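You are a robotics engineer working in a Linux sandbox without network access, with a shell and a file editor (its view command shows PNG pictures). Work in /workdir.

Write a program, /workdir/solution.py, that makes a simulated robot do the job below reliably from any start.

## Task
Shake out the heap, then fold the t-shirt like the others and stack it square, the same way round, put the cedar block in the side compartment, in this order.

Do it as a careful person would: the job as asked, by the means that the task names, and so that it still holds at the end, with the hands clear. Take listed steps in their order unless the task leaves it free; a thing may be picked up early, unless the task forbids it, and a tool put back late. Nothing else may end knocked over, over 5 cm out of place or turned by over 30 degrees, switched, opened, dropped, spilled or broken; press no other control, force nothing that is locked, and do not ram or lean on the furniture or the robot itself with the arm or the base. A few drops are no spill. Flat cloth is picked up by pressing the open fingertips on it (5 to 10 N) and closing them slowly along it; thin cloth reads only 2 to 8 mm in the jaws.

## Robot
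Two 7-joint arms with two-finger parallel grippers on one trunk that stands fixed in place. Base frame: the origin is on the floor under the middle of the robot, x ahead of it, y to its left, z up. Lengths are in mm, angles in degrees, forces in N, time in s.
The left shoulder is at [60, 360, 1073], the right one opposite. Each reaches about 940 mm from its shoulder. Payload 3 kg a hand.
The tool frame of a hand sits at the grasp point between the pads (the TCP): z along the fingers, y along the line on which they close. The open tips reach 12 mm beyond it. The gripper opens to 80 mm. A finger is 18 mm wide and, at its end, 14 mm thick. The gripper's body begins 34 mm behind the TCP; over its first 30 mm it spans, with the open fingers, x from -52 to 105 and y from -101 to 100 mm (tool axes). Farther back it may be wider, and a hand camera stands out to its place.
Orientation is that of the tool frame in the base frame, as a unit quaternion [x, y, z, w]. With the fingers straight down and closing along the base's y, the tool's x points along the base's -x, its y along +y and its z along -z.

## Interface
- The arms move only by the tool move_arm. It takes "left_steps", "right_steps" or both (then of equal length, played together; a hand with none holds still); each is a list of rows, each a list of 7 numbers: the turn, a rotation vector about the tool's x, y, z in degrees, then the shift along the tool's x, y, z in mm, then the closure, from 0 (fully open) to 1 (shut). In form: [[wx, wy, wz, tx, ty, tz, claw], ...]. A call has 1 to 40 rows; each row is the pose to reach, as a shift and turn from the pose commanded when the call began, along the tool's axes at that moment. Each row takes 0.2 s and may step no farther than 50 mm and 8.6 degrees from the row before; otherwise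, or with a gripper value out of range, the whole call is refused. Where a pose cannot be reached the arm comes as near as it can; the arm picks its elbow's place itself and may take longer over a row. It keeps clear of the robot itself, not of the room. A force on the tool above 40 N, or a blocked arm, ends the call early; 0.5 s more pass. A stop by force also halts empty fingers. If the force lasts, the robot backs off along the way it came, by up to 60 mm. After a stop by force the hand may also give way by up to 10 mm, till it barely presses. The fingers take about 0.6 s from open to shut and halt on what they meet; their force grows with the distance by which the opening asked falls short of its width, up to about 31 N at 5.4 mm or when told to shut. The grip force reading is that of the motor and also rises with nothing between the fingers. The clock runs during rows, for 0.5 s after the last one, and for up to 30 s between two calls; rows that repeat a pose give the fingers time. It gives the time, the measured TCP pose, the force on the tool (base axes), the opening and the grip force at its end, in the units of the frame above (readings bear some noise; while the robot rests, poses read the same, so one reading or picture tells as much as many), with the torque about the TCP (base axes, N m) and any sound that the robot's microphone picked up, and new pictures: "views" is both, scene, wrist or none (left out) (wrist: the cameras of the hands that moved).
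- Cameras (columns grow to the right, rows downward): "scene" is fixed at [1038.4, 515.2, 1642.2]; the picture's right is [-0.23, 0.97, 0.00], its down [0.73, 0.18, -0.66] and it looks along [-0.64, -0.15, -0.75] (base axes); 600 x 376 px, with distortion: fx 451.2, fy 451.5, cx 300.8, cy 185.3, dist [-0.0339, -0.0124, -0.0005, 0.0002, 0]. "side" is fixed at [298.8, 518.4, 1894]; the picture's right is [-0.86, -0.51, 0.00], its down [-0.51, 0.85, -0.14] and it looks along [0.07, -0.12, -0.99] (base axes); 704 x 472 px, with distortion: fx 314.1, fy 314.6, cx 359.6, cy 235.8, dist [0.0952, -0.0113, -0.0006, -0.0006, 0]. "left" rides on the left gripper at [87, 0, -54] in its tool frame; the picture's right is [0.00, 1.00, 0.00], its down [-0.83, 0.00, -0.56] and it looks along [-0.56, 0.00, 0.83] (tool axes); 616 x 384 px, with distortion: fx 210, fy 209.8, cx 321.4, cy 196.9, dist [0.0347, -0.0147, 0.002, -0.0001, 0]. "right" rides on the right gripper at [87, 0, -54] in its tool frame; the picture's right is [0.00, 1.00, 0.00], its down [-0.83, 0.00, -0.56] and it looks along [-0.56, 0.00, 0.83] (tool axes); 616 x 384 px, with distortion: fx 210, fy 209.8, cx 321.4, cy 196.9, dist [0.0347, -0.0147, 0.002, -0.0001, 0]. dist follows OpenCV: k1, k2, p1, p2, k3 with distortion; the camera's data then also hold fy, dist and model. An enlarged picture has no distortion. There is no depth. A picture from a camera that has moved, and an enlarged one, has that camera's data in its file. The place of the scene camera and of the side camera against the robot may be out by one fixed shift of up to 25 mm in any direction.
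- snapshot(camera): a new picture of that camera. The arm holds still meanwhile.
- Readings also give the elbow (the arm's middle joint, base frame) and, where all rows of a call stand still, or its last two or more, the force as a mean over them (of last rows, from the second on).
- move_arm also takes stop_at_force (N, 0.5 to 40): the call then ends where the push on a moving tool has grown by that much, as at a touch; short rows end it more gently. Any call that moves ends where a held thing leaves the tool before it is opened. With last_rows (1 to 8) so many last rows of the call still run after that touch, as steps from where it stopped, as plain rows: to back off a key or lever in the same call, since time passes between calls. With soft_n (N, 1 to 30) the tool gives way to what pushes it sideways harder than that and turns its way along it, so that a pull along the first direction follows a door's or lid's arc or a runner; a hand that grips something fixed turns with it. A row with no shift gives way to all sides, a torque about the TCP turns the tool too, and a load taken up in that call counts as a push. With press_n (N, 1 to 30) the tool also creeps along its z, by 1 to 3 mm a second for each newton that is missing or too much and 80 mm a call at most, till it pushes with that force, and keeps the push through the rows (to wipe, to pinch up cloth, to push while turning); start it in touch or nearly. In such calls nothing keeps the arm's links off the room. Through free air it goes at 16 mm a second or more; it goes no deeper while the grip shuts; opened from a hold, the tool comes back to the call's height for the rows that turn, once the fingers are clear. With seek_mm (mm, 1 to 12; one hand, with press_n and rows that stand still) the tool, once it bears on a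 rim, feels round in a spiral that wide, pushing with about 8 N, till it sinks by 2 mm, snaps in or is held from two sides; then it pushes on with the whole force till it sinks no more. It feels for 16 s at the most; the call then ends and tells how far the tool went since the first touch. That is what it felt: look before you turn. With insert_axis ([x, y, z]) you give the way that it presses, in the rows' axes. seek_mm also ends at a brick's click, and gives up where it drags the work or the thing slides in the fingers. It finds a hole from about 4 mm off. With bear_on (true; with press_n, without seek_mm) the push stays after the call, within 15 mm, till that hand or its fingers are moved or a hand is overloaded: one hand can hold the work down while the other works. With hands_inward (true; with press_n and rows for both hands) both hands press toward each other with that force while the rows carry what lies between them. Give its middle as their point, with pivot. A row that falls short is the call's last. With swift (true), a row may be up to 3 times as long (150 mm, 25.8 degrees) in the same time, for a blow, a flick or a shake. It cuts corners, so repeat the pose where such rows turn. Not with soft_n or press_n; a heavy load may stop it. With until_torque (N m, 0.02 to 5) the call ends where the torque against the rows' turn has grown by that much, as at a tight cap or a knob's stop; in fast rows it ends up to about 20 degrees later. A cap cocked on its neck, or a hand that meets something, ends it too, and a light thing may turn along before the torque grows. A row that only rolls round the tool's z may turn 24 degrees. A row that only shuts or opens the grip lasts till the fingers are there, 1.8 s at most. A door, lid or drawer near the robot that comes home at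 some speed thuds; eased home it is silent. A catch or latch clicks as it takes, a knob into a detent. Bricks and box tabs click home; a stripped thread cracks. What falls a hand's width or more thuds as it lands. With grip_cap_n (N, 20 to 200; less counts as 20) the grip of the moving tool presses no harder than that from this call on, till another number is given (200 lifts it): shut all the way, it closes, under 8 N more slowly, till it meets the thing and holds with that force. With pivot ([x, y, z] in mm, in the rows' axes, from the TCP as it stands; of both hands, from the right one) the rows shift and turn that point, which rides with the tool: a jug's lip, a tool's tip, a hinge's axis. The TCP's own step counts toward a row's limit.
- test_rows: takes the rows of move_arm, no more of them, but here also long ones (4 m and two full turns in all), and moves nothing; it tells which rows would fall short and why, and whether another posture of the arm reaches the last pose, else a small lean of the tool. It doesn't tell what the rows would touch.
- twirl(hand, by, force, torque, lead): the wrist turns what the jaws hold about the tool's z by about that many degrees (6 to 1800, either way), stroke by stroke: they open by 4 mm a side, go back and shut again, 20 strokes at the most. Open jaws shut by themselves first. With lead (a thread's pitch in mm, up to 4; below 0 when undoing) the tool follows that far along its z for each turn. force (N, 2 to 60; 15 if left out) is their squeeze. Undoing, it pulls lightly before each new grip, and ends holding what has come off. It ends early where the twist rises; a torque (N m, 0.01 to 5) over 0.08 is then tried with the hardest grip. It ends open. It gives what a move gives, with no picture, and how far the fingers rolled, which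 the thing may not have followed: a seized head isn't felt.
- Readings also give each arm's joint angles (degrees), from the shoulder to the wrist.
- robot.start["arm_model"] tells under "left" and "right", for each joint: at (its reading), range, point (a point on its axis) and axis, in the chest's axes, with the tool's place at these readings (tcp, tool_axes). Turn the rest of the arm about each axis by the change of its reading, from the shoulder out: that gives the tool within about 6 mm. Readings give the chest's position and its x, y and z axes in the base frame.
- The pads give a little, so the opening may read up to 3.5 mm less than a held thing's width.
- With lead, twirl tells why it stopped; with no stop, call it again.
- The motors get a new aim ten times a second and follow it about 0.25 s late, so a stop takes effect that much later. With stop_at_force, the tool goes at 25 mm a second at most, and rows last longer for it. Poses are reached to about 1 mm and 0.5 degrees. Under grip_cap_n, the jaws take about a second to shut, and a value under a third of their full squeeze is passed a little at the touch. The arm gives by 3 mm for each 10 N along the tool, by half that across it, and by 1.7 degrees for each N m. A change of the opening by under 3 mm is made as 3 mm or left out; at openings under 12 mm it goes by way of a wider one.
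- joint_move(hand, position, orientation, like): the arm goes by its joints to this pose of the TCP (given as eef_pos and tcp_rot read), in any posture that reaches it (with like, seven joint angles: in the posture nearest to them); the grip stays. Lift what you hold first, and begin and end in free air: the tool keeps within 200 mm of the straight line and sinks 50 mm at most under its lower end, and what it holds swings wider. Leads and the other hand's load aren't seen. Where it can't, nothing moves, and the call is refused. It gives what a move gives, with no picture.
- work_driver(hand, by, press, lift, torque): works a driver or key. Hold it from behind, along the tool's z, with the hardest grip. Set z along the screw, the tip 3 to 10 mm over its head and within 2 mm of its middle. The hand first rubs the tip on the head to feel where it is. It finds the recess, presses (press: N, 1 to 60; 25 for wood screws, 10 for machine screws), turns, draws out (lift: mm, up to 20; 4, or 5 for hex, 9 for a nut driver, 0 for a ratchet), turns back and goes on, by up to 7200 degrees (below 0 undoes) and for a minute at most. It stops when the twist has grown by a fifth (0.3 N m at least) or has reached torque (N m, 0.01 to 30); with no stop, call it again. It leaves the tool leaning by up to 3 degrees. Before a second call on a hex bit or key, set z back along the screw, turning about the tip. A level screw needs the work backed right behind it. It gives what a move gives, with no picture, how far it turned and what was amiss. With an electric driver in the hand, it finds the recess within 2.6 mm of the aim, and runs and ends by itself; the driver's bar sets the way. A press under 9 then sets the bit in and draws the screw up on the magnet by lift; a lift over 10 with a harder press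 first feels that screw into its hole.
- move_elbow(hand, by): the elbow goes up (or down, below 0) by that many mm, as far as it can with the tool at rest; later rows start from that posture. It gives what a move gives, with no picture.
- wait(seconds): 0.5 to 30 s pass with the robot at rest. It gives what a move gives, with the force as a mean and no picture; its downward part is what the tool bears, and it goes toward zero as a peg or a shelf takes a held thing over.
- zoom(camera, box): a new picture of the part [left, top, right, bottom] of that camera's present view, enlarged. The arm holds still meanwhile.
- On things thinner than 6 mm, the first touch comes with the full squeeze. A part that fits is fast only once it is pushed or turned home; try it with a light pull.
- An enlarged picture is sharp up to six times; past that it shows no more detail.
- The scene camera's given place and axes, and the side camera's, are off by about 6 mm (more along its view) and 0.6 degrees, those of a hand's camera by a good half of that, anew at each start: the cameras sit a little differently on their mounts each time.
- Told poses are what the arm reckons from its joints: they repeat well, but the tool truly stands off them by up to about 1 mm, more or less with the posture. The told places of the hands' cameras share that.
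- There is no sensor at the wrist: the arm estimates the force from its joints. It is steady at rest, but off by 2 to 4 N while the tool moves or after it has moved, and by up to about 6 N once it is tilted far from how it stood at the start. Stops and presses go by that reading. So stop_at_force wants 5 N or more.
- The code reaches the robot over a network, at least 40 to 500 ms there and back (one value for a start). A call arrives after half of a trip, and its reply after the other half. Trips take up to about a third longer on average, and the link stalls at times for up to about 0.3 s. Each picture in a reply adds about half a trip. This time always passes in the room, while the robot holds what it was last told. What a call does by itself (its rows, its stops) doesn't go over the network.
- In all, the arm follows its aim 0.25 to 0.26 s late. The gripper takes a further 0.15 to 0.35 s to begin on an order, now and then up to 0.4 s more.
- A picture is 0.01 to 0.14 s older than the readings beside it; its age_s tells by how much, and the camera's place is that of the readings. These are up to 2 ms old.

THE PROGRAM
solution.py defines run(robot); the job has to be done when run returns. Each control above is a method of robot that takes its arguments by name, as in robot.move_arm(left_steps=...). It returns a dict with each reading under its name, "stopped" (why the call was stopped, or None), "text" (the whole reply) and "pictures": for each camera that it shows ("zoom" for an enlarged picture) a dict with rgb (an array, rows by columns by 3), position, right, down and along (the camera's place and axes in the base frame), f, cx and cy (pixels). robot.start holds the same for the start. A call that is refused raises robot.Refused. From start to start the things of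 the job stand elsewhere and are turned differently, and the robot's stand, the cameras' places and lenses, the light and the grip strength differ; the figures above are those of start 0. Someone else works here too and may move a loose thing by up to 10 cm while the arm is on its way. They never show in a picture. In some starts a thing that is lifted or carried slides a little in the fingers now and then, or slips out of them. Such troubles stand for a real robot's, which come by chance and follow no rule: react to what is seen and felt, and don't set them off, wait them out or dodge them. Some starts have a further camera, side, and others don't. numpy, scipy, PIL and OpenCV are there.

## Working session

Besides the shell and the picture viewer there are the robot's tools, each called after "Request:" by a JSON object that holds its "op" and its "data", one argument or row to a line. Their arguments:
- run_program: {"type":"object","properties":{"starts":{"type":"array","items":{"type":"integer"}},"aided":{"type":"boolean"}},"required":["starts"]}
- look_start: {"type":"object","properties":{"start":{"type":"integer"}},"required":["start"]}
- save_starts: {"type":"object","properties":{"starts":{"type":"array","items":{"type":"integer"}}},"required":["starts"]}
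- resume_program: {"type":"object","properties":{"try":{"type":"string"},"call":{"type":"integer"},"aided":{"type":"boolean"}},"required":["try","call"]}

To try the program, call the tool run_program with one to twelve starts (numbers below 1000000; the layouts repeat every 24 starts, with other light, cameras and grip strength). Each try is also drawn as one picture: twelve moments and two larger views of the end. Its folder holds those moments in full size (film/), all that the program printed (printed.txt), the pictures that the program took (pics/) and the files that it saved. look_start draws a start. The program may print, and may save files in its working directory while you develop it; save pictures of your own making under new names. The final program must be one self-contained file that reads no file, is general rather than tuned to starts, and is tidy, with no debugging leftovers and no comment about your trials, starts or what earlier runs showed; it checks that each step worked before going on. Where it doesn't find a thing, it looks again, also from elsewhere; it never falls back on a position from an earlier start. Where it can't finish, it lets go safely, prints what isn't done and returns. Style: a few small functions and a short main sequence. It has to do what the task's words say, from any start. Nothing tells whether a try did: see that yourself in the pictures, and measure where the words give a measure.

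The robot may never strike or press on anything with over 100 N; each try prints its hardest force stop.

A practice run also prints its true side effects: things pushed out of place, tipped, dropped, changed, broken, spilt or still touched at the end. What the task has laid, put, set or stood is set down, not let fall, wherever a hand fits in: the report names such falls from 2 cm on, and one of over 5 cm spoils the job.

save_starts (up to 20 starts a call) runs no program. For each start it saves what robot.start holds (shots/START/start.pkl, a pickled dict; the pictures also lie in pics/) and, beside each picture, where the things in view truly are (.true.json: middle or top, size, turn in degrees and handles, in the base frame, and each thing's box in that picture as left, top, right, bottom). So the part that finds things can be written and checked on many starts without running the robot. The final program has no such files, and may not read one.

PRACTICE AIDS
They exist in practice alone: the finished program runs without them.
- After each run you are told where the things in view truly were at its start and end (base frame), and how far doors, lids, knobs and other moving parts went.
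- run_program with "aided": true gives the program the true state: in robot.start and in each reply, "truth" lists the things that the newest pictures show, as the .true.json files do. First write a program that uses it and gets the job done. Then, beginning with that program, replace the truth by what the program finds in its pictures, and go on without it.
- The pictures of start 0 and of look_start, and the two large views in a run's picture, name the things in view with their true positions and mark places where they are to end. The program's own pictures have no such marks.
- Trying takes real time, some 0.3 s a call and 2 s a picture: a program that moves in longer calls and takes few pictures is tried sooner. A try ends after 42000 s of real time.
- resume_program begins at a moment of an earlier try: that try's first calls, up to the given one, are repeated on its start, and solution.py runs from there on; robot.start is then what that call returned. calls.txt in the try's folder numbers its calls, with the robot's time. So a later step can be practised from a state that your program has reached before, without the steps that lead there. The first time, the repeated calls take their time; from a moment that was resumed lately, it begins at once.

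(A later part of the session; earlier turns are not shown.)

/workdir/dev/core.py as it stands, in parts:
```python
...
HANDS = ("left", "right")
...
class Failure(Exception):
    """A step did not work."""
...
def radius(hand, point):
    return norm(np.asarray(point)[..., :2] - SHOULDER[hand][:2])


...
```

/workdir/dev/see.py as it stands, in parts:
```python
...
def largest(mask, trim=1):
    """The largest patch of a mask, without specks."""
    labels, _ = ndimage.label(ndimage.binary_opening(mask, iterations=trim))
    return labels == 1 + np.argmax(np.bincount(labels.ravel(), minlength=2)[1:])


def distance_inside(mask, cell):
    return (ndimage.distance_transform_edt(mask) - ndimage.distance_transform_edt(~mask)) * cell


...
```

```bash
cd /workdir && cat dev/job.py; cat dev/dbg.py
```

```text
# ---------------------------------------------------------------- the table

class Bench:
    """What is known of the table and the things on it, and the arms that work there."""

    def __init__(self, arms):
        self.arms = arms
        self.rest = {h: viewing(h, above((640, 400 * SIDE[h]), 0), 480, 0) for h in HANDS}
        self.pictures = []
        self.survey(self.rest)
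        self.survey({"left": pose(self.rest["left"][:3], 85, 5 * way(85)), "right": viewing("right", above((680, 0), 0), 480, 0)})
        pile = self.patch("red")
        hand = nearest_hand(pile)
        self.rest[hand] = viewing(hand, above(pile, 0), 440)
        self.survey(self.rest)
        pile = self.patch("red")
        picture = arms.photo(hand, above(pile, TRAY_HEIGHT), 260)
        self.home = self.tray = find_tray(picture, pile, range(0, 360, 3))
        pile = find_pile(picture, self.tray)
        self.pile_spot, self.pile_turn = np.ravel(spots_of(self.tray, pile[None, :2])), wrap(pile[2] - self.tray[2])
        self.shirt, self.shoulder = self.patch("yellow"), None
        self.block = self.likeliest_block()
        self.map_room()
        note("bench", self.home, pile, self.shirt, self.block)

    def survey(self, poses):
        """Take a picture from each pose and work out anew where the table top lies and where it is bare."""
        self.arms.move({h: [q] for h, q in poses.items()}, step=100)
        self.pictures += [self.arms.photo(h) for h in poses]
        self.plans = [Plan(picture, above((500, 100), 0), (700, 1200), 4) for picture in self.pictures]
        self.plan = self.plans[0]
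        bare = np.zeros_like(self.plan.seen)
        for plan in self.plans:
            wood = plan.wood & (plan.edges() < 0.017)
            if wood.any():
                bare |= ndimage.binary_opening(wood & (plan.rgb[..., 0] > 0.6 * np.percentile(plan.rgb[wood, 0], 80)), iterations=2)
        self.bare = bare & largest(ndimage.binary_dilation(bare, iterations=8))
        hull = cv2.convexHull(cv2.findNonZero(np.uint8(self.bare)))
        self.top = cv2.fillConvexPoly(np.zeros(bare.shape, np.uint8), hull, 1) > 0
        self.inland = distance_inside(self.top, self.plan.cell)

    def patch(self, colour):
        """The middle of the largest patch of a colour on the table within reach."""
        near = (self.inland > -100) & (np.minimum(*(radius(h, self.plan.xy) for h in HANDS)) < 950)
        patches = [largest(getattr(plan, colour) & near, 6) for plan in self.plans]
        patches = [self.plan.xy[p].mean(0) for p in patches if p.sum() > max(0.6 * max(map(np.sum, patches)), 600)]
        if not patches:
            raise Failure(f"no {colour} shirt is to be seen")
        return np.median(patches, 0)

    def likeliest_block(self):
        finds = []
        for picture in self.pictures:
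            plan = Plan(picture, above((600, 100), BLOCK[2]), (400, 800), 3.5)
            allowed = (self.depth(plan.xy) > 10) & (norm(plan.xy - picture["position"][:2]) < 550)
            finds.append(find_block(plan, allowed & (outside(self.tray, (-165, 165), (-165, 165), plan.xy) > 0), range(0, 180, 10)))
        note("blocks", *[(round(float(s), 2), site) for s, site in finds])
        return max(finds, key=lambda find: sum(max(s, 0) for s, site in finds if norm(site[:2] - find[1][:2]) < 25) + find[0])[1]

    def map_room(self):
        """How far each place is from the things that stay; the heap and the tray do not count."""
        xy = self.plan.xy
        heap = np.sum([plan.yellow for plan in self.plans], 0) >= 0.5 * np.maximum(np.sum([plan.seen for plan in self.plans], 0), 1)
        heap = ndimage.binary_dilation(largest(heap & (norm(xy - self.shirt) < 250)), iterations=6)
        taken = (self.inland > 12) & ~self.bare & ~heap & (outside(self.home, (-150, 150), (-150, 150), xy) > 30)
        taken = ndimage.binary_opening(taken) | (outside(self.block, (-35, 35), (-17, 17), xy) < 4)
        self.clear = distance_inside(~taken, self.plan.cell)

    def depth(self, points):
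        """How far points lie inside the table's edge."""
        return self.plan.value(self.inland, points)

    def room(self, points, tray=True):
        """How far points lie from other things."""
        room = self.plan.value(self.clear, points)
        return np.minimum(room, outside(self.home, (-150, 150), (-150, 150), points)) if tray else room

    def pile(self, tray):
        return np.concatenate([place(tray, *self.pile_spot), tray[..., 2:] + self.pile_turn], -1)

    def withdraw(self, hand):
        if not self.arms.holds(hand) and norm(self.arms[hand][:3] - self.rest[hand][:3]) > 20:
            self.arms.go(hand, self.rest[hand])

    def look(self, point, size, height, hand=None):
        """An enlarged picture of a circle round a point, from above."""
        hand = hand or min(HANDS, key=lambda h: norm(self.rest[h][:2] - point[:2]))
        self.withdraw(OTHER[hand])
        with suppress(Failure):
            self.arms.go(hand, viewing(hand, above(point, height), max(300, 1.7 * size)))
        return self.arms.photo(hand, above(point, height), size)


def nearest_hand(point):
    return min(HANDS, key=lambda h: radius(h, point))


# ---------------------------------------------------------------- choosing where to work

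def best_sites(margins, count=1):
    """The sites that keep all of margins(*sites) widest."""
    random = np.random.default_rng(0)
    sites = random.uniform([250, -800, -180], [950, 900, 180], (4000 * count ** 2, count, 3))
    for spread in 0.8 ** np.arange(16):
        narrowest = np.array([m.reshape(len(sites), -1).min(1) for m in margins(*sites.swapaxes(0, 1))])
        order = np.argsort(np.logaddexp.reduce(-narrowest / 12, 0))[:80]
        best, margin = sites[order[0]], narrowest[:, order[0]]
        sites = np.vstack([sites[order], np.repeat(sites[order], 12, 0) + random.normal(size=(960, count, 3)) * spread * [60, 60, 20]])
    note("site", best.ravel(), np.round(margin).astype(int))
    return best


def reach(hand, points, limit, least=380):
    return np.minimum(limit - radius(hand, points), radius(hand, points) - least)


def apart(left, right):
    """How far each of two hands at these points keeps to its own side of the other's arm."""
    margins = []
    for hand, own, other in (("left", left, right), ("right", right, left)):
        out, offset = unit(own - SHOULDER[hand][:2]), other - own
        margins.append(SIDE[hand] * (offset[..., 0] * out[..., 1] - offset[..., 1] * out[..., 0])
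                       + np.maximum((offset * out).sum(-1), 0))
    return np.minimum(*margins)


def plan_trail(bench, holder, taker, hang, low):
    """Where one hand can draw the shirt out, for a hand to take its trailing tip."""
    run = hang - low + 30

    def margins(site):
        tip, end = places(site, [(10, 0), (50 if low > 100 else 130, 0)]), place(site, run)
        yield from (reach(holder, site[..., :2], 900), reach(holder, end, 900 if low > 100 else 855), reach(taker, tip, 810))
        yield from (bench.room(places(site, grid((-20, run), (-70, 70)))), bench.depth(tip) - 50)
        yield bench.depth(end) + (60 if low > 100 else -30)
        yield norm(places(site, [(0, 0), (run, 0)]) - bench.rest[OTHER[holder]][:2]) - 260
        if low > 100:
            yield apart(tip[..., 0, :], end) - 120
    return best_sites(margins)[0]


def plan_spread(bench, side, gap, run, cloth, pinches):
    """Where both hands can lay the shirt down along a site, the left one on the given side of it."""
    def margins(site):
        tracks = {h: places(site, [(0, side * SIDE[h] * gap / 2), (run, side * SIDE[h] * gap / 2)]) for h in HANDS}
        yield from (reach(h, tracks[h], np.array([915, 900 if run < 300 else 865])) for h in HANDS)
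        yield from (apart(*tracks.values()) - 120, bench.room(places(site, cloth)), bench.depth(places(site, cloth)) + 60)
        for hand, spot in pinches.items():
            yield from (reach(hand, place(site, *spot), 810), bench.depth(place(site, *spot)) - 35)
    return best_sites(margins)[0]


def plan_strip(bench):
    """Where to fold the strip, and where the tray must be to take it."""
    hand, strip_area, tray_area = nearest_hand(bench.home), ((-205, 220), (-90, 90)), ((-150, 165), (-150, 150))

    def margins(strip, tray):
        strip_points, tray_points = places(strip, grid(*strip_area)), places(tray, grid(*tray_area))
        yield from (bench.room(strip_points), (bench.depth(strip_points) + 100) / 2)
        for share in (0, 0.25, 0.5, 0.75):
            on_its_way = tray_points + share * (places(bench.home, grid(*tray_area)) - tray_points)
            yield np.minimum(bench.room(on_its_way, tray=False), outside(strip, *strip_area, on_its_way) - 5)
        yield from (2 * (bench.depth(tray[..., :2]) - 85), 3 * (60 - abs(wrap(tray[..., 2] - bench.home[2]))))
        yield reach(hand, place(tray, TRAY_WALL), 770, 320)
        yield outside(tray, *tray_area, strip_points) - 5
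        folding = {h: places(strip, [(195 * SIDE[h], 85), (195 * SIDE[h], -110)]) for h in HANDS}
        lifting = {h: place(strip, 0, 103 * SIDE[h]) for h in HANDS}
        laying = {h: places(bench.pile(tray), [(-83, 75 * SIDE[h]), (118, 75 * SIDE[h])]) for h in HANDS}
        for h in HANDS:
            yield from (reach(h, folding[h], np.array([865, 915])), reach(h, laying[h], np.array([860, 915])))
            yield 1.5 * reach(h, lifting[h], 790)
        yield from (apart(*folding.values()) - 90, apart(*lifting.values()) - 60, apart(*laying.values()) - 40)
    return best_sites(margins, 2)


# ---------------------------------------------------------------- handling cloth

def pinch(arms, poses):
    """Press the open fingertips on cloth and close them along it."""
    for hand, q in poses.items():
        arms.go(hand, shifted(q, -130 * rotation(q)[:, 2]))
    for push, least in ((8, 1.5), (10, 1.5), (10, 0.6)):
        arms.move({h: [q] for h, q in poses.items()}, step=35)
        start = min(q[6] for q in poses.values())
        claws = [start, *np.linspace(start, SHUT, round(11 - 10 * start)), SHUT]
        arms.play({h: [shifted(arms[h], (*way(q[3]) * 0.6 * (row % 2), 0), claw) for row, claw in enumerate(claws)]
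                   for h, q in poses.items()}, press_n=push)
        poses = {h: q for h, q in poses.items() if not arms.holds(h, least)}
        if not poses:
            return
        arms.grip(poses, start)
        arms.move({h: [shifted(q, (0, 0, 15))] for h, q in poses.items()})
    raise Failure("the fingers caught no cloth")


def check_hold(arms, hands):
    if not all(arms.holds(h) for h in hands):
        raise Failure("the shirt slipped from the fingers")


def shake(arms, hands):
    arms.move({h: [shifted(arms[h], (0, 0, -90 * low)) for low in (1, 1, 0, 0) * 2] for h in hands}, step=100)
    check_hold(arms, hands)


def held_line(arms):
    """The middle between the hands, the heading from the right one to the left one, and their distance."""
    left, right = arms["left"][:3], arms["right"][:3]
    return (left + right)[:2] / 2, heading(left - right), norm(left - right)


def carry(arms, stops, across, gap, floor=0, tilt=0, **options):
    """Move both hands through (middle, height) stops, a gap apart along the heading `across`."""
    here, now, _ = held_line(arms)
    turn = wrap(across - now)
    height = (arms["left"][2] + arms["right"][2]) / 2 - TABLE
    shares = np.linspace(0, 1, int(abs(turn) / 20) + 2)[1:]
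    stops = ([(here + s * (stops[0][0] - here), height + s * (stops[0][1] - height), s * turn) for s in shares]
             + [(middle, height, turn) for middle, height in stops[1:]])
    goals = {h: [] for h in HANDS}
    for middle, height, turned in stops:
        outward = {h: SIDE[h] * way(now + turned) for h in HANDS}
        for _ in range(3):
            points = {h: above(middle + outward[h] * gap / 2, height) for h in HANDS}
            poses = {h: reaching(h, points[h], arms[h][3] + turned, floor, -tilt * outward[h]) for h in HANDS}
            middle = middle + sum(poses[h][:2] - points[h][:2] for h in HANDS)
        for h in HANDS:
            goals[h].append(poses[h])
    arms.move(goals, **options)
    check_hold(arms, HANDS)


def hang_out(arms, middle, across, height, longest):
    """Raise what both hands hold, bring it over a place, pull it taut and shake it. Returns the hands' gap."""
    here, now, gap = held_line(arms)
    gap = min(gap, longest - 40)
    carry(arms, [(here, height)], now, gap - 10)
    carry(arms, [(middle, height)], across, gap - 10)
    carry(arms, [(middle, height)], across, longest, stop_at_force=5)
    note("taut", round(gap), round(held_line(arms)[2]))
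    gap = held_line(arms)[2] - 10
    carry(arms, [(middle, height)], across, gap)
    shake(arms, HANDS)
    return gap


def lay_down(arms, site, side, longest, hang, low):
    """Shake the shirt between both hands and lay it down along a site, its lower edge first."""
    across = site[2] + 90 * side
    gap = hang_out(arms, place(site, (hang - low) / 2), across, hang + 105, longest)
    carry(arms, [(site[:2], hang + 10)] + [(site[:2], hang)] * 2 + [(place(site, hang - low), low)], across, gap - 5, step=35)


def trail(arms, hand, site, hang, low):
    """Lift the shirt with one hand, shake it, and draw it out along a site so that its lowest tip trails."""
    start, end = site[:2], place(site, hang - low + 30)
    arms.move({hand: [reaching(hand, above(arms[hand], 570), arms[hand][3])]})
    shake(arms, [hand])
    yaw = azimuth(hand, start)
    arms.move({hand: [reaching(hand, above(start, height), yaw) for height in (540, hang, hang)]})
    arms.move({hand: [reaching(hand, above(end, low), yaw)]}, step=35)
    check_hold(arms, [hand])


def take_edge(bench, hand, near, outward, lane=200):
    """Pinch the shirt just inside its outermost point along a heading, within a lane through a point."""
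    cloth = Cloth(bench.look(near, 200, 8, hand), above(near, 8), 300)
    bench.shirt = cloth.points.mean(0)
    ahead, aside = spots_of(np.array([*near, outward]), cloth.outline)
    point = cloth.inside(cloth.outline[np.argmax(ahead - 2 * np.maximum(abs(aside) - lane, 0))], 32)
    note("tip", hand, point)
    out = azimuth(hand, point)
    pinch(bench.arms, {hand: gripping(hand, above(point, 24), out + 90, out)})


def grab_shirt(bench):
    """Take hold of the shirt by the shoulder if that is known, else by its middle. Returns the hand and the drop."""
    arms = bench.arms
    for _ in range(4):
        level = 25 + PILE_HEIGHT * (norm(bench.shirt - bench.tray[:2]) < 130)
        near = bench.shirt if bench.shoulder is None else bench.shoulder
        hand = "right" if radius("right", near) < 800 else nearest_hand(near)
        points = Cloth(bench.look(bench.shirt, 300, level, hand), above(bench.shirt, level), 420).points
        before, bench.shirt = bench.shirt, points.mean(0)
        if norm(before - bench.shirt) > 150:
            continue
        wish, bench.shoulder = bench.shirt if bench.shoulder is None else bench.shoulder, None
< truncated lines 290-296 >
...)
        arms.grip([hand], SHUT)
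        if not arms.holds(hand, 1.5):
            arms.grip([hand], PINCH)
            pinch(arms, {hand: shifted(arms[hand], (0, 0, -10))})
        return hand, min(norm(points - point).max() + 170 + 2 * norm(wish - bench.shirt), 500)
    raise Failure("the shirt does not stay where it is seen")


# ---------------------------------------------------------------- the steps of the job

def take_corner(bench):
    """Shake the shirt, lay it down again, and take its lowest tip with the right hand."""
    hand, hang = grab_shirt(bench)
    site = plan_trail(bench, hand, "right", hang, 30)
    bench.withdraw(OTHER[hand])
    trail(bench.arms, hand, site, hang, 30)
    bench.arms.let_go([hand])
    bench.shirt = place(site, hang / 2)
    take_edge(bench, "right", place(site, 110), site[2] + 180)


def spread(bench):
    """From a hem corner in the right hand, go by the far sleeve to the near shoulder, and lay the shirt flat."""
    arms = bench.arms
    site = plan_trail(bench, "right", "left", 500, 210)
    bench.withdraw("left")
    trail(arms, "right", site, 500, 210)
    take_edge(bench, "left", place(site, 50), site[2] + 180)

    site = plan_spread(bench, 1, 480, 200, grid((10, 120), (-110, 90)) + grid((120, 210), (-130, 220)), {"left": (45, 30)})
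    lay_down(arms, site, 1, 510, 325, 125)
    arms.let_go(["left"])
    take_edge(bench, "left", place(site, 80, 25), site[2] + 180, lane=8)

    site = plan_spread(bench, -1, 385, 350, grid((50, 350), (-205, 200)) + grid((0, 50), (-190, -50)),
                       {"left": (285, -190), "right": (285, 175)})
    lay_down(arms, site, -1, 430, 372, 22)
    arms.let_go(HANDS)
    bench.shirt = place(site, 195)


def inspect_flat(bench):
    """Check that the shirt lies flat, front up. Returns the ends of the line along which its near side is to fold."""
    picture = bench.look(bench.shirt, 300, 6, "left")
    cloth = Cloth(picture, above(bench.shirt, 6), 400)
    fit, site = find_flat_shirt(picture, above(bench.shirt, 6))
    note("flat", round(fit, 2), site)
    neck = cloth.neck(place(site, 205))
    neck[2] = site[2] + wrap(neck[2] - site[2]) / 2
    front_up = front_band(bench.arms.photo("left", above(place(neck, -30), 6), 110), neck) > 0.03 or DEV_UP
    bench.shoulder = place(neck, -40, -105 if front_up else 105)
    ahead, aside = spots_of(site, cloth.outline)
    far, near = (cloth.outline[np.argmax(side * aside - 1.3 * ahead)] for side in (-1, 1))
    note("neck", neck, far, near, round(norm(far - near)), round(norm((far + near) / 2 - neck[:2])))
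    if fit < 0.72 or not 260 < norm(far - near) < 335:
        raise Failure("the shirt does not lie flat")
    if not front_up or not 0 < wrap(site[2]) < 180:
        raise Failure("the shirt lies the wrong way round")
    seam = cloth.outline[spots_of(neck, cloth.outline)[1] > 0]
    return {"left": cloth.inside(seam[np.argmin(abs(norm(seam - neck[:2]) - 96))], 32),
            "right": cloth.inside(cloth.outline[np.argmin(norm(cloth.outline - near - 0.2 * (far - near)))], 32) + 10 * way(site[2])}


def fold_sides(bench, ends, strip):
    """Lift the flat shirt along a line beside the collar, and lay it down with both sides folded under."""
    arms, along = bench.arms, heading(ends["left"] - ends["right"])
    turn = wrap(strip[2] - along)
    note("ends", ends)
    pinch(arms, {h: gripping(h, above(ends[h], 24), along + 90, azimuth(h, ends[h]) - 45 * SIDE[h] - turn / 2) for h in HANDS})
    gap = hang_out(arms, strip[:2], strip[2], 440, 420)
    edge, span = STRIP_WIDTH / 2, 2 * STRIP_WIDTH + 30
    carry(arms, [(place(strip, 0, edge + 345 - span), 345)] * 3
          + [(place(strip, 0, edge - span / 2 - 5), span / 2 - 5), (place(strip, 0, edge - 5), 20)], strip[2], gap - 5, step=30)
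    arms.let_go(HANDS)
    bench.shirt, bench.shoulder = strip[:2], place(strip, 170, -55)


def inspect_strip(bench, strip):
    """Check the strip. Returns the site of its last fold, heading for the collar."""
    cloth = Cloth(bench.look(place(strip, 25), 250, 12), above(strip, 12), 330)
    site, _, _ = oblong(cloth.points[spots_of(strip, cloth.points)[0] > -60], strip[2])
    neck = cloth.neck(place(site, spots_of(site, cloth.points)[0].max()))
    fold = np.array([*place(np.array([*neck[:2], site[2]]), -FOLD_LINE), site[2]])
    fold[:2] = place(fold, 0, cloth.edges(fold, [0]).mean())
    fold[2] += wrap(heading(neck[:2] - fold[:2]) - site[2]) / 2
    edges = cloth.edges(fold, [-150, -100, -50, 0, 50, 100, 140, 175])
    note("strip", fold, "neck", np.ravel(spots_of(fold, neck[None, :2])), round(wrap(neck[2] - fold[2])), np.round(edges.T).astype(int).tolist())
    return fold


def slide_tray(bench, goal, slack):
    """Take the tray by the outer wall of its side compartment and slide it to a site."""
    arms, hand = bench.arms, nearest_hand(bench.home)
    for attempt in range(4):
        picture = bench.look(bench.tray, 250, TRAY_HEIGHT, hand)
        bench.tray = tray = find_tray(picture, bench.tray, bench.tray[2] + np.arange(-45, 46, 3))
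        turn = wrap(goal[2] - tray[2])
        if norm(tray[:2] - goal[:2]) < slack and abs(turn) < slack / 3:
            return picture
        if attempt == 3:
            raise Failure("the tray does not go where it is pushed")
        walls = [above(place(site, TRAY_WALL), 21) for site in (tray, goal)]
        start = gripping(hand, walls[0], tray[2], azimuth(hand, walls[0]) - 45 * SIDE[hand] - turn / 2, twist=0)
        end = gripping(hand, walls[1], goal[2], start[3] + turn, twist=0)
        for q, site in ((start, tray), (end, goal)):
            q[4:6] -= 12 * way(site[2])
        arms.go(hand, shifted(start, (0, 0, 110)))
        arms.move({hand: [shifted(start, (0, 0, 25))]})
        if not arms.move({hand: [start]}, stop_at_force=10):
            arms.grip([hand], SHUT)
        if arms.holds(hand):
            arms.move({hand: [shifted(end, claw=SHUT)]}, step=25)
            bench.tray = goal
        arms.let_go([hand])


def fold_onto_pile(bench, fold, pile):
    """Lift the strip by its middle, all layers together, and lay it on the pile with the hem half underneath."""
    arms, top = bench.arms, PILE_HEIGHT + FOLD_LINE
    pinch(arms, {h: shifted(gripping(h, above(place(fold, 0, SIDE[h] * LIFT_GAP / 2), 30), fold[2], fold[2] - 90 * SIDE[h],
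                                     10, range(LIFT_TILT, 24, 3)), claw=WIDE) for h in HANDS})
    here, now, gap = held_line(arms)
    carry(arms, [(here, 100)], now, gap + 3, tilt=LIFT_TILT, step=25)
    carry(arms, [(here, top + 30)], now, gap + 3, tilt=LIFT_TILT, step=30)
    carry(arms, [(place(pile, 118), top + 25)] * 3, pile[2] + 90, gap + 3, tilt=LIFT_TILT, step=30)
    carry(arms, [(place(pile, 118), top + 5)] * 2 + [(place(pile, -83), PILE_HEIGHT + 30)], pile[2] + 90, gap + 3,
          TRAY_HEIGHT, LIFT_TILT, step=25)
    arms.let_go(HANDS)
    bench.shirt = pile[:2]


def inspect_stack(bench, pile):
    level = PILE_HEIGHT + 14
    cloth = Cloth(bench.look(pile, 190, level), above(pile, level), 260)
    site, length, width = oblong(cloth.points, pile[2])
    ahead, aside = spots_of(pile, cloth.points)
    note("stack", np.round([ahead.min(), ahead.max(), aside.min(), aside.max()]), round(length), round(width), round(wrap(site[2] - pile[2])),
         "fill", round(len(cloth.points) * 2.25 / length / width, 2), np.round(cloth.edges(pile, [-90, -45, 0, 45, 80]).T).astype(int).tolist())
    with suppress(Failure):
        neck = cloth.neck(place(pile, 110))
        note("collar", np.ravel(spots_of(pile, neck[None, :2])), wrap(neck[2] - pile[2]))


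def locate_block(bench, hand, height, yaw=None):
    """The block's site from one look at where it was."""
    near = above(bench.block, BLOCK[2])
    bench.arms.go(hand, viewing(hand, near, height, yaw))
    plan = Plan(bench.arms.photo(hand, near, 0.5 * height), near, 0.6 * height, 1.5)
    score, site = find_block(plan, bench.depth(plan.xy) > 0, range(0, 180, 3))
    note("block", round(score, 2), site)
    if score < 0.3:
        raise Failure("the block is not where it was")
    return site


def block_poses(hand, block, goal, floor):
    """Poses that take the block by its ends and set it down, leaning alike: away from the right of the goal site."""
    for tilt in (-18, 18):
        with suppress(Failure):
            yaw = goal[2] + 90 * np.sign(tilt)
            end = gripping(hand, above(goal, floor + 17), goal[2], yaw, 0, [tilt])
            start = gripping(hand, above(block, 19), block[2], end[3], 0, [tilt])
            if abs(wrap(end[3] - yaw)) < 1:
                return shifted(start, claw=OPEN), shifted(end, claw=SHUT)
    raise Failure("the block is out of reach")


def move_block(bench, hand, goal, floor):
    """Carry the block to a site. Two looks from opposite sides cancel the camera's error."""
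    arms = bench.arms
    yaw = block_poses(hand, bench.block, goal, floor)[0][3]
    opposite = min(yaw - 180, yaw + 180, key=lambda y: abs(feasible_yaw(hand, bench.block, y) - y))
    first, second = (locate_block(bench, hand, 210, y) for y in (opposite, yaw))
    if norm(first[:2] - second[:2]) > 20:
        raise Failure("the block has moved")
    bench.block = second + np.array([*(first - second)[:2], wrap(first[2] - second[2], 180)]) / 2
    start, end = block_poses(hand, bench.block, goal, floor)
    arms.move({hand: [shifted(start, (0, 0, 70)), shifted(start, (0, 0, 20))]})
    if arms.move({hand: [start]}, stop_at_force=7):
        raise Failure("a finger came down on the block")
    arms.grip([hand], SHUT)
    if abs(arms.opening(hand) - BLOCK[0]) > 5:
        raise Failure("the block is not between the fingers")
    arms.move({hand: [shifted(start, (0, 0, 42), SHUT), shifted(end, (0, 0, 44 - floor)), shifted(end, (0, 0, 28))]})
    arms.move({hand: [end]}, stop_at_force=6)
    if arms[hand][2] > end[2] + 9:
        raise Failure("the block met something on its way down")


def block_route(bench):
    """The hand, goal and floor height for the block's next move: into the compartment, or else nearer to it."""
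    goals = sorted((np.array([*place(bench.tray, COMPARTMENT + 3, aside), bench.tray[2] + 90]) for aside in (-60, 60)),
                   key=lambda site: norm(site[:2]))
    for hand in sorted(HANDS, key=lambda h: radius(h, goals[0])):
        with suppress(Failure):
            block_poses(hand, bench.block, goals[0], TRAY_FLOOR)
            return hand, goals[0], TRAY_FLOOR
    goal = best_sites(lambda site: [bench.room(site[..., :2]) - 60, bench.depth(site[..., :2]) - 50,
                                    *(reach(h, site[..., :2], 760) for h in HANDS)])[0]
    hand = nearest_hand(bench.block)
    return hand, np.array([*goal[:2], azimuth(hand, goal) + 90]), 0


def stow_block(bench):
    arms = bench.arms
    for _ in range(8):
        hand, goal, floor = block_route(bench)
        bench.withdraw(OTHER[hand])
        before = bench.block
        try:
            bench.block = locate_block(bench, hand, 320)
        except Failure:
            bench.pictures = []
            bench.survey(bench.rest)
            bench.block = bench.likeliest_block()
            continue
        if outside(bench.tray, (COMPARTMENT - 18, COMPARTMENT + 18), (-115, 115), bench.block[None, :2])[0] < 0:
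            return
        if norm(bench.block[:2] - before[:2]) < 30:
            try:
                move_block(bench, hand, goal, floor)
            except Failure as failure:
                note("FAIL", failure)
            if arms.claw[hand] == SHUT:
                bench.block = np.array([*arms[hand][:2], arms[hand][3] + 90])
            arms.grip([hand], OPEN)
            arms.move({hand: [shifted(arms[hand], (0, 0, 130))]})
    raise Failure("the block would not go into the side compartment")


DEV_UP = True


def run(robot):
    global STRIP_WIDTH, LIFT_GAP, WIDE, DEV_UP
    robot = Spy(robot)  # dev
    STRIP_WIDTH, LIFT_GAP, WIDE = VARIANTS.get(START, (180, 106, 0.15))
    try:
        bench = Bench(Arms(robot))
        strip, tray = plan_strip(bench)
        take_corner(bench)
        spread(bench)
        if START in SWAP:
            with suppress(Failure): inspect_flat(bench)
            bench.shoulder = bench.shoulder + 210 * way(LAST[2] + 90)
            take_corner(bench)
            spread(bench)
            inspect_flat(bench)
            return
        fold_sides(bench, inspect_flat(bench), strip)
        fold = inspect_strip(bench, strip)
        pile = find_pile(slide_tray(bench, tray, 20), bench.tray)
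        fold_onto_pile(bench, fold, pile)
        inspect_stack(bench, pile)
        slide_tray(bench, bench.home, 15)
        stow_block(bench)
        for hand in HANDS:
            bench.withdraw(hand)
    except Exception:
        note(traceback.format_exc())


SWAP = ()
VARIANTS = {}


# ---------------------------------------------------------------- development aids
import os, pickle, time, traceback
np.set_printoptions(precision=1, suppress=True, linewidth=200)
LOG = open('log.txt', 'a')
def note(*a):
    LOG.write(' '.join(str(x) for x in a).replace('np.float32','').replace('np.float64','').replace('array','') + '\n'); LOG.flush()
try: START = int(os.getcwd().split('start')[-1].split('_')[0])
except ValueError: START = -1
FILM = True
class Spy:
    def __init__(s, robot):
        s.r = robot; s.start = robot.start; s.Refused = robot.Refused; s.n = 0; s.truth = {}; s.t0 = time.time()
    def __getattr__(s, name):
        def call(**k):
            s.n += 1
            rows = k.get('left_steps') or k.get('right_steps') or []
            if name == 'move_arm' and FILM and len(rows) > 2 and 'press_n' not in k and any(k.get(h + '_steps', [[0]])[0][-1] == 1 for h in HANDS): k['views'] = 'scene'
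            r = getattr(s.r, name)(**k)
            for t in r.get('truth') or []: s.truth[t['name']] = t
            if r.get('pictures'):
                if 'views' not in k: pickle.dump({k2: v for k2, v in r.items()}, open(f'{s.n:03d}_{k.get("camera", "m")}{"z" if name == "zoom" else ""}.pkl', 'wb'))
                t = next((t for t in r.get('truth') or [] if t['name'] == 'yellow t-shirt'), None)
                note(f'  #{s.n} {name} {k.get("camera")}', *([np.int32(t['own_corners']).tolist(), np.int32(t['neck']), t['lies_open'], t['top_z']] if t else []))
            if 'left_eef_pos' in r:
                rows = len(k.get('left_steps') or k.get('right_steps') or [])
                note(f'  #{s.n} t={r["time"]} ({time.time() - s.t0:.0f}) {rows or name}', *[f'{h[0].upper()}{np.round(r[h + "_eef_pos"]).astype(int)} F{np.round(r[h + "_ft_force"]).astype(int)} o{r[h + "_opening"]} j{np.round(r[h + "_joint angles"]).astype(int)}' for h in HANDS if h + '_steps' in k or k.get('hand') == h], (r['stopped'] or '')[:110], *[l[:160] for l in r['text'].splitlines() if 'short' in l or 'thud' in l or 'sound' in l])
            return r
        return call
```

```bash
cd /workdir && sed -n 225,250p dev/job.py; cat tmp/pl.py; cat tmp/bn.py; cat tmp/fake.py; cat tmp/fk2.py; cat tmp/lib.py; ls runs | tail -30
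```

```text
        for _ in range(3):
            points = {h: above(middle + outward[h] * gap / 2, height) for h in HANDS}
            poses = {h: reaching(h, points[h], arms[h][3] + turned, floor, -tilt * outward[h]) for h in HANDS}
            middle = middle + sum(poses[h][:2] - points[h][:2] for h in HANDS)
        for h in HANDS:
            goals[h].append(poses[h])
    arms.move(goals, **options)
    check_hold(arms, HANDS)


def hang_out(arms, middle, across, height, longest):
    """Raise what both hands hold, bring it over a place, pull it taut and shake it. Returns the hands' gap."""
    here, now, gap = held_line(arms)
    gap = min(gap, longest - 40)
    carry(arms, [(here, height)], now, gap - 10)
    carry(arms, [(middle, height)], across, gap - 10)
    carry(arms, [(middle, height)], across, longest, stop_at_force=5)
    note("taut", round(gap), round(held_line(arms)[2]))
    gap = held_line(arms)[2] - 10
    carry(arms, [(middle, height)], across, gap)
    shake(arms, HANDS)
    return gap


def lay_down(arms, site, side, longest, hang, low):
    """Shake the shirt between both hands and lay it down along a site, its lower edge first."""
# planner on cached benches
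from lib import *
import time
exec(open('dev/job.py').read())
from o1 import frame
out=[]
def note(*a): out.append(a)
from bn import FA
def bench(n):
    f=f'tmp/w/bench{n}.pkl'
    b=Bench.__new__(Bench)
    if os.path.exists(f): b.__dict__=pickle.load(open(f,'rb')); return b
    run='014'; a=FA(run,n)
    if len(a.q)<7: a.q=FA(run,n).q
    b.__init__(a); d={k:v for k,v in b.__dict__.items() if k not in('arms','pictures','plans')}; pickle.dump(d,open(f,'wb')); return b
def draw(b,n,k,boxes):
    im=np.zeros(b.bare.shape+(3,),np.uint8); im[b.top]=(70,90,110); im[b.clear<0]=(200,200,200); im=cv2.resize(im,None,fx=2,fy=2,interpolation=0)
    px=lambda p:np.int32((np.array(p)[...,:2]-b.plan.xy[0,0])/2)
    for site,a,bb,col in [(b.home,(-150,150),(-150,150),(0,0,255))]+boxes:
        cv2.polylines(im,[px(places(site,[(a[0],bb[0]),(a[1],bb[0]),(a[1]+25,0),(a[1],bb[1]),(a[0],bb[1])]))],True,col,2)
    for h in HANDS: cv2.circle(im,px(SHOULDER[h]),8,(255,255,255),-1); cv2.circle(im,px(SHOULDER[h]),395,(120,120,120),1)
    im=np.ascontiguousarray(im[::-1,::-1].swapaxes(0,1))[:600,100:1100]; cv2.putText(im,f'{n} {k}',(10,40),0,1.3,(255,255,255),2); return im
if __name__=='__main__':
    ims=[]
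    for n in map(int,sys.argv[1:]):
        b=bench(n); k,o,a,ax=frame(n); out.clear(); t0=time.time()
        strip,tray=plan_strip(b)
        print(n,k,strip,tray,'turn',round(wrap(tray[2]-b.home[2])),'over',round(-b.depth(places(strip,grid((-205,220),(-90,90)))).min()),out[-1][2].clip(-99,99),round(time.time()-t0))
        ims.append(draw(b,n,k,[(strip,(-205,220),(-90,90),(0,255,255)),(tray,(-150,150),(-150,150),(255,0,255)),(b.pile(tray),(-114,114),(-94,94),(255,0,255))]))
    mont(ims,4,450,270)
# rebuild benches from a run's pictures
from lib import *
exec(open('dev/job.py').read())
def note(*a): print(' ',*a)
class FA:
    def __init__(s,run,n): s.q=[list(pickle.load(open(glob.glob(f'runs/{run}_start{n}/{k:03d}_*.pkl')[0],'rb'))['pictures'].values())[0] for k in (4,5,7,8,10,11,12) if glob.glob(f'runs/{run}_start{n}/{k:03d}_*.pkl')]
    def move(s,*a,**k): pass
    def photo(s,*a): return s.q.pop(0)
def bench(run,n):
    b=Bench.__new__(Bench)
    try: b.__init__(FA(run,n))
    except Failure as f: print('FAIL',f)
    return b
if __name__=='__main__':
    ims=[]
    for n in map(int,sys.argv[2:]):
        b=bench(sys.argv[1],n)
        for p in b.plans:
            im=np.uint8(p.rgb[...,::-1]*p.seen[...,None]).copy()
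            for m,c in ((b.top,(0,255,0)),(p.yellow,(255,0,0))):
                cv2.drawContours(im,cv2.findContours(np.uint8(m),cv2.RETR_LIST,cv2.CHAIN_APPROX_NONE)[0],-1,c,1)
            ims.append(np.ascontiguousarray(im[::-1,::-1].swapaxes(0,1)))
    mont(ims,3,600,350)
import numpy as np,pickle,sys,os
from scipy.spatial.transform import Rotation as Rot
class Fake:
    class Refused(Exception): pass
    def __init__(s,start,pics):
        s.start=start; s.st=dict(start); s.pics=pics; s.t=0
    def move_arm(s,**k):
        for h in('left','right'):
            rows=k.get(h+'_steps')
            if not rows: continue
            assert len(rows)<=40
            m=3 if k.get('swift') else 1
            P=np.vstack([np.zeros(7),rows]); Q=Rot.from_rotvec(P[:,:3],degrees=True)
            assert np.linalg.norm(np.diff(P[:,3:6],axis=0),axis=1).max()<=50*m,'step'
            assert np.degrees((Q[:-1].inv()*Q[1:]).magnitude()).max()<=8.6*m,'turn'
            R=Rot.from_quat(s.st[h+'_tcp_rot']); p=np.array(s.st[h+'_eef_pos'])+R.apply(P[-1,3:6])
            sg=1 if h=='left' else -1
            # follow the roll of the last joint
            az=lambda p:np.degrees(np.arctan2(p[1]-360*sg,p[0]-60))
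            dq=(Q[:-1].inv()*Q[1:]).as_rotvec(degrees=True)[:,2].sum()
            j=list(s.st[h+'_joint angles']); j[6]+=sg*(-dq-(az(p)-az(s.st[h+'_eef_pos']))); s.st[h+'_joint angles']=j
            s.st[h+'_eef_pos']=p.tolist(); s.st[h+'_tcp_rot']=(R*Q[-1]).as_quat().tolist(); n=len(rows)
            s.st[h+'_opening']=max(80*(1-P[-1,6]),3)
        s.t+=n*.2+.7; s.st['time']=round(s.t,1); s.st['text']=''; s.st['pictures']={}
        return dict(s.st)
    def snapshot(s,camera): return dict(pictures={camera:s.pics['pictures']['left']},truth=s.pics['truth'])
    def zoom(s,camera,box): return dict(pictures={'zoom':s.pics['pictures']['left']},truth=s.pics['truth'])
    def joint_move(s,hand,position,orientation,like):
        s.st[hand+'_eef_pos']=position; s.st[hand+'_tcp_rot']=orientation; s.st[hand+'_joint angles']=list(like); s.t+=2; s.st['time']=s.t; s.st['text']=''; s.st['pictures']={}
        return dict(s.st)
import sys,os; sys.path[:0]=['/workdir','/workdir/tmp']
os.chdir('/workdir/tmp/w')
from fake import *
import glob,traceback,time
import solution as S
from solution import *
def pic(n,k): return list(pickle.load(open(sorted(glob.glob(f'/workdir/runs/012_start{n}/{k:03d}_*.pkl'))[0],'rb'))['pictures'].values())[0]
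class F(Fake):
    def __init__(s,n):
        st=pickle.load(open(f'/workdir/shots/{n%24}/start.pkl','rb')); Fake.__init__(s,st,None); s.q=[pic(n,k) for k in(2,3,2,3,7,8,5,8,9)]; s.worst=[0,999,0,0]; s.big=False
    def nxt(s): return s.q.pop(0) if len(s.q)>1 else s.q[0]
    def snapshot(s,camera): return dict(pictures={camera:s.nxt()})
    def zoom(s,camera,box): return dict(pictures={'zoom':s.nxt()})
    def move_arm(s,**k):
        r=Fake.move_arm(s,**k); r['stopped']=None
        if s.big:
            for h in HANDS:
                if s.st[h+'_opening']<5: s.st[h+'_opening']=r[h+'_opening']=70
        if len(s.q)==1:
          A=s.arms; old=A.reply; A.reply=r
          s.worst=[max(s.worst[0],*[span(h,A[h]) for h in HANDS]),min(s.worst[1],norm(A['left'][:3]-A['right'][:3])),min(s.worst[2],*[r[h+'_joint angles'][6] for h in HANDS]),max(s.worst[3],*[r[h+'_joint angles'][6] for h in HANDS])]; A.reply=old
        return r
out=[]; SITES=[]; IMS=[]
S.note=lambda *a: out.append(' '.join(str(x) for x in a))
real={k:getattr(S,k) for k in('find_tray','find_pile','carry')}
from o1 import frame
for n in map(int,sys.argv[1:]):
    out.clear(); SITES.clear(); t0=time.time()
    for k,v in real.items(): setattr(S,k,v)
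    R=F(n); R.arms=arms=Arms(R); b=Bench(arms); st={}; t1=time.time()-t0
    k,o,a,ax=frame(n)
    def note(*x):
        if x[0]=='site':
            s=x[1].reshape(-1,3); SITES.append(s); out.append('  '+' '.join(str(np.int32([*((q[:2]-o)@ax.T)[::-1],wrap(q[2]-a)])) for q in s)+f' {x[2].min()} {x[2].clip(-99,99)}')
    S.note=note
    def rect(site,a,b): return places(site,np.stack(np.meshgrid(np.arange(*a,2.),np.arange(*b,2.)),-1).reshape(-1,2))
    def take_edge(bench,hand,near,outward,lane=200):
        bench.look(near,200,8,hand); p=near+way(outward)*25; o_=azimuth(hand,p); pinch(arms,{hand:gripping(hand,above(p,24),o_+90,o_)})
    S.take_edge=take_edge
    def carry(arms,stops,across,gap,*a,**k):
        if 'stop_at_force' in k: gap={520:475,460:385}.get(gap,gap-25)
        real['carry'](arms,stops,across,gap,*a,**k)
    S.carry=carry
    def flat(p,near):
        m,ac,g=held_line(arms); st['shirt']=np.array([*near[:2],st['across']]); return .8,st['shirt']
    ld=S.lay_down if not hasattr(S,'ld0') else S.ld0; S.ld0=ld
    def lay(arms,site,side,*a): st['across']=site[2]+90*side; ld(arms,site,side,*a)
    S.lay_down=lay; S.find_flat_shirt=flat; S.find_collar=lambda p,near,ang,*a:(.05,np.array([*near[:2],np.mean(ang)]))
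    S.find_cloth=lambda p,c,s: rect(st['strip'],(-190,215),(-86,86)) if 'strip' in st else rect(st['shirt'],(-200,200),(-150,150)) if 'shirt' in st else rect(np.array([*b.shirt,0]),(-105,105),(-105,105))
    S.find_tray=lambda p,near,ang: near; S.find_pile=lambda p,t: b.pile(t); S.locate_block=lambda b,h,H,yaw=None:(arms.go(h,viewing(h,above(b.block,22),H,yaw)),b.block)[1]
    try:
        strip,tray=fold_sides(b,*shake_out(b)); st['strip']=strip
        pts,al=inspect_strip(b,strip); slide_tray(b,tray,20); fold_onto_pile(b,pts,al,b.pile(tray)); slide_tray(b,b.home,15); R.big=True; r=block_route(b); stow_block(b)
    except Exception: out.append(traceback.format_exc()[-700:]); r=[0,0,0]
    print(n,k,'sim',round(R.t),'cpu',round(t1),round(time.time()-t0),'worst',np.int32(R.worst),r[0],r[2]); print('\n'.join(x for x in out if x[0] in ' T' or 'Error' in x or 'Failure' in x))

    im=np.zeros(b.bare.shape+(3,),np.uint8); im[b.top]=(70,90,110); im[b.clear<0]=(200,200,200); im=cv2.resize(im,None,fx=2,fy=2,interpolation=0)
    px=lambda p:np.int32((np.array(p)[...,:2]-b.plan.xy[0,0])/2)
    def box(site,a,bb,col): cv2.polylines(im,[px(places(site,[(a[0],bb[0]),(a[1],bb[0]),(a[1]+25,0),(a[1],bb[1]),(a[0],bb[1])]))],True,col,2)
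    box(b.home,(-150,150),(-150,150),(0,0,255))
    for h in HANDS: cv2.circle(im,px(SHOULDER[h]),8,(255,255,255),-1); cv2.circle(im,px(SHOULDER[h]),405,(120,120,120),1)
    for i,s in enumerate(SITES):
        if len(s)==2: box(s[0],(-190,215),(-86,86),(0,255,255)); box(s[1],(-150,150),(-150,150),(255,0,255))
        elif i==4: box(s[0],(50,350),(-205,200),(0,160,0))
        else: cv2.arrowedLine(im,px(s[0]),px(place(s[0],200)),[(255,255,0),(255,128,0),(0,128,255),(0,128,255),0,0,0][min(i,6)],2)
    im=np.ascontiguousarray(im[::-1,::-1].swapaxes(0,1))[:,100:1100]; cv2.putText(im,f'{n} {k}',(10,40),0,1.3,(255,255,255),2); IMS.append(cv2.resize(im,None,fx=.5,fy=.5,interpolation=3))
while len(IMS)%3: IMS.append(IMS[0]*0)
cv2.imwrite('/workdir/tmp/a.png',np.vstack([np.hstack(IMS[i:i+3]) for i in range(0,len(IMS),3)]))
import sys,re,glob,pickle,os; sys.path[:0]=['/workdir','/workdir/tmp']; os.chdir('/workdir')
exec(open('dev/core.py').read()); exec(open('dev/see.py').read())
np.set_printoptions(precision=1, suppress=True, linewidth=200)
def note(*a): pass
from mont import mont
def shots(run,key,back,starts=None):
    for d in sorted(glob.glob(f'runs/{run}_start*')):
        n=int(d.split('start')[1])
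        if starts and n not in starts: continue
        z=[]
        for l in open(d+'/log.txt'):
            m=re.match(r'  #(\d+) (zoom|snapshot)',l)
            if m: z.append(int(m[1]))
            if l.startswith(key):
                r=pickle.load(open(glob.glob(f'{d}/{z[-back]:03d}_*.pkl')[0],'rb'))
                t=next((t for t in r.get('truth') or [] if t['name']=='yellow t-shirt'),None)
                yield f'{n}/{z[-back]}',list(r['pictures'].values())[0],t,l
class View:
    def __init__(s,pic,c,half,w,name=''):
        s.p=Plan(pic,c,half,2*half/w); s.im=np.ascontiguousarray(np.uint8(s.p.rgb[...,::-1]*s.p.seen[...,None])[::-1,::-1].swapaxes(0,1)[...].swapaxes(0,1).swapaxes(0,1)); s.w=s.im.shape[0]
        cv2.putText(s.im,name,(3,14),0,.5,(0,255,0),1)
    def px(s,q): a=(np.array(q)[...,:2]-s.p.xy[0,0])/s.p.cell; return np.int32(np.round(s.w-1-a[...,::-1]))
    def dot(s,q,col=(255,0,0),r=4): cv2.circle(s.im,s.px(q),r,col,1)
    def line(s,q,col=(255,0,0),closed=False): cv2.polylines(s.im,[s.px(q)],closed,col,1)
    def text(s,t,y=30): cv2.putText(s.im,t,(3,y),0,.45,(255,255,255),1)
    def truth(s,t):
        for q in t['own_corners']+[t['neck']]: s.dot(q,(255,255,255),3)
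008_start49
009_start49
010_start49
011_start49
012_start101
012_start102
012_start104
012_start107
012_start110
012_start111
012_start112
012_start118
012_start96
012_start97
012_start98
012_start99
013_start1
014_start101
014_start102
014_start104
014_start107
014_start110
014_start111
014_start112
014_start118
014_start96
014_start97
014_start98
014_start99
015_start1
```

```bash
cd /workdir && grep -n "def grab_shirt" -A 28 dev/job.py
```

```text
278:def grab_shirt(bench):
279-    """Take hold of the shirt by the shoulder if that is known, else by its middle. Returns the hand and the drop."""
280-    arms = bench.arms
281-    for _ in range(4):
282-        level = 25 + PILE_HEIGHT * (norm(bench.shirt - bench.tray[:2]) < 130)
283-        near = bench.shirt if bench.shoulder is None else bench.shoulder
284-        hand = "right" if radius("right", near) < 800 else nearest_hand(near)
285-        points = Cloth(bench.look(bench.shirt, 300, level, hand), above(bench.shirt, level), 420).points
286-        before, bench.shirt = bench.shirt, points.mean(0)
287-        if norm(before - bench.shirt) > 150:
288-            continue
289-        wish, bench.shoulder = bench.shirt if bench.shoulder is None else bench.shoulder, None
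290-        point = points[np.argmin(norm(points - wish) + 5 * np.maximum(radius(hand, points) - 805, 0)
291-                                 + 5 * np.maximum(25 - bench.depth(points), 0))]
292-        out = azimuth(hand, point)
293-        q = shifted(gripping(hand, above(point, level + 17), out + 90, out), claw=OPEN)
294-        arms.go(hand, shifted(q, (0, 0, 100)))
295-        arms.move({hand: [shifted(q, (0, 0, 40))]})
296-        arms.move({hand: [q]}, stop_at_force=8)
297-        arms.grip([hand], SHUT)
298-        if not arms.holds(hand, 1.5):
299-            arms.grip([hand], PINCH)
300-            pinch(arms, {hand: shifted(arms[hand], (0, 0, -10))})
301-        return hand, min(norm(points - point).max() + 170 + 2 * norm(wish - bench.shirt), 500)
302-    raise Failure("the shirt does not stay where it is seen")
303-
304-
305-# ---------------------------------------------------------------- the steps of the job
306-
```

View /workdir/start0/pics/000_scene.png

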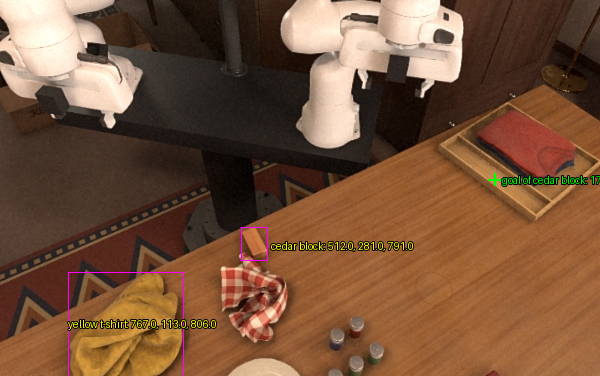

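```bash
cd /workdir && python3 - <<'E'
import re
s=open('dev/job.py').read()
old=s[s.index("        self.bare = bare & largest("):s.index("        self.inland = distance_inside")]
new='''        heap = max((largest(plan.yellow & self.near, 6) for plan in self.plans), key=np.sum)
        labels, _ = ndimage.label(bare)
        overlap = np.bincount(labels[bare & convex_hull(largest(bare) | heap)], minlength=labels.max() + 1)
        self.bare = bare & ((overlap > 0.2 * np.bincount(labels.ravel())) | (overlap > 1000))[labels]
        self.top = convex_hull(self.bare)
'''
s=s.replace(old,new)
s=s.replace('''        self.plan = self.plans[0]
''','''        self.plan = self.plans[0]
        self.near = np.minimum(*(radius(h, self.plan.xy) for h in HANDS)) < 950
''')
s=s.replace('''        near = (self.inland > -100) & (np.minimum(*(radius(h, self.plan.xy) for h in HANDS)) < 950)
        patches = [largest(getattr(plan, colour) & near, 6) for plan in self.plans]''','''        patches = [largest(getattr(plan, colour) & self.near & (self.inland > -100), 6) for plan in self.plans]''')
open('dev/job.py','w').write(s)
s=open('dev/see.py').read()
s=s.replace('''def distance_inside(''','''def convex_hull(mask):
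    if not mask.any():
        raise Failure("the table is not to be seen")
    return cv2.fillConvexPoly(np.zeros(mask.shape, np.uint8), cv2.convexHull(cv2.findNonZero(np.uint8(mask))), 1) > 0


def distance_inside(''')
open('dev/see.py','w').write(s)
E
rm -f tmp/w/bench*.pkl; time python3 tmp/pl.py 96 97 98 99 101 102 104 107 110 111 112 118
```

```text
96 I [ 542.8 -388.9   61.7] [ 594.1  400.6 -108.8] turn -69 over -147 [-72  99 -42 -13  14  29  99 -28  99  99  -6  99 -19 -26 -13  99  99   3  81] 2
97 A [673.5 101.9  30. ] [ 508.4  415.4 -107.1] turn -29 over -55 [27 77 37 59 82 99 47 94 94 37 39 49 99 99 27 42 99 99 74] 2
98 F [ 615.3 -147.3   75.3] [ 695.9  301.9 -120.2] turn -23 over 128 [ -9 -14  31  99  99  99  30  99  99  29  99  99  99  46   6  99  99   6  80] 2
99 I [646.  189.4  23.2] [ 408.1  498.8 -100.9] turn -61 over 131 [ -9 -15 -17  83  99  99  99  -3   1  61  83  -7  99  99  -3  24  28  99  55] 2
101 C [579.3 -94.9  74.7] [ 651.7  337.4 -117.1] turn -38 over 118 [-11  -9  19  99  99  99  29  66  99  21  99  99  99  19   9  99  99  14  81] 2
102 A [682.4 116.8  24.1] [ 503.   418.7 -109.6] turn -13 over -59 [14 79 31 73 99 99 36 99 82 37 29 49 99 99 25 35 97 99 70] 2
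104 B [ 603.4 -241.4   67.9] [ 497.8  435.8 -105. ] turn -14 over 17 [-9 41 18 99 99 99 42 99 85 99 60 44 99 12 14 99 99 19 71] 2
107 G [ 674.1 -148.9   71.4] [ 606.5  341.8 -112.4] turn -29 over -19 [35 60 44 66 73 66 43 93 99 42 56 99 99 94 30 84 99 44 84] 2
110 D [654.6  45.5  15.9] [ 599.   380.9 -113.5] turn -28 over 75 [11 12 20 73 99 99 28 97 99 22 24 99 99 99  8 99 28 99 77] 2
111 H [659.1   6.5  27.2] [ 599.6  359.5 -114.7] turn -13 over 68 [37 16 26 41 56 70 29 99 99 37 16 99 99 99 22 99 99 99 78] 2
112 E [664.4  14.5  15.6] [ 643.7  348.  -117.5] turn -51 over 109 [23 -5  9 75 99 99 13 26 99 25  1 99 99 99  6 99 52 99 79] 2
118 E [ 617.3 -167.4   65.8] [ 671.   292.7 -118.3] turn -43 over 101 [ 3  0 41 99 99 99 76 52 99 40 79 99 99 23 25 99 99 53 86] 2
real	2m36.382s
user	2m33.629s
sys	0m1.774s
```

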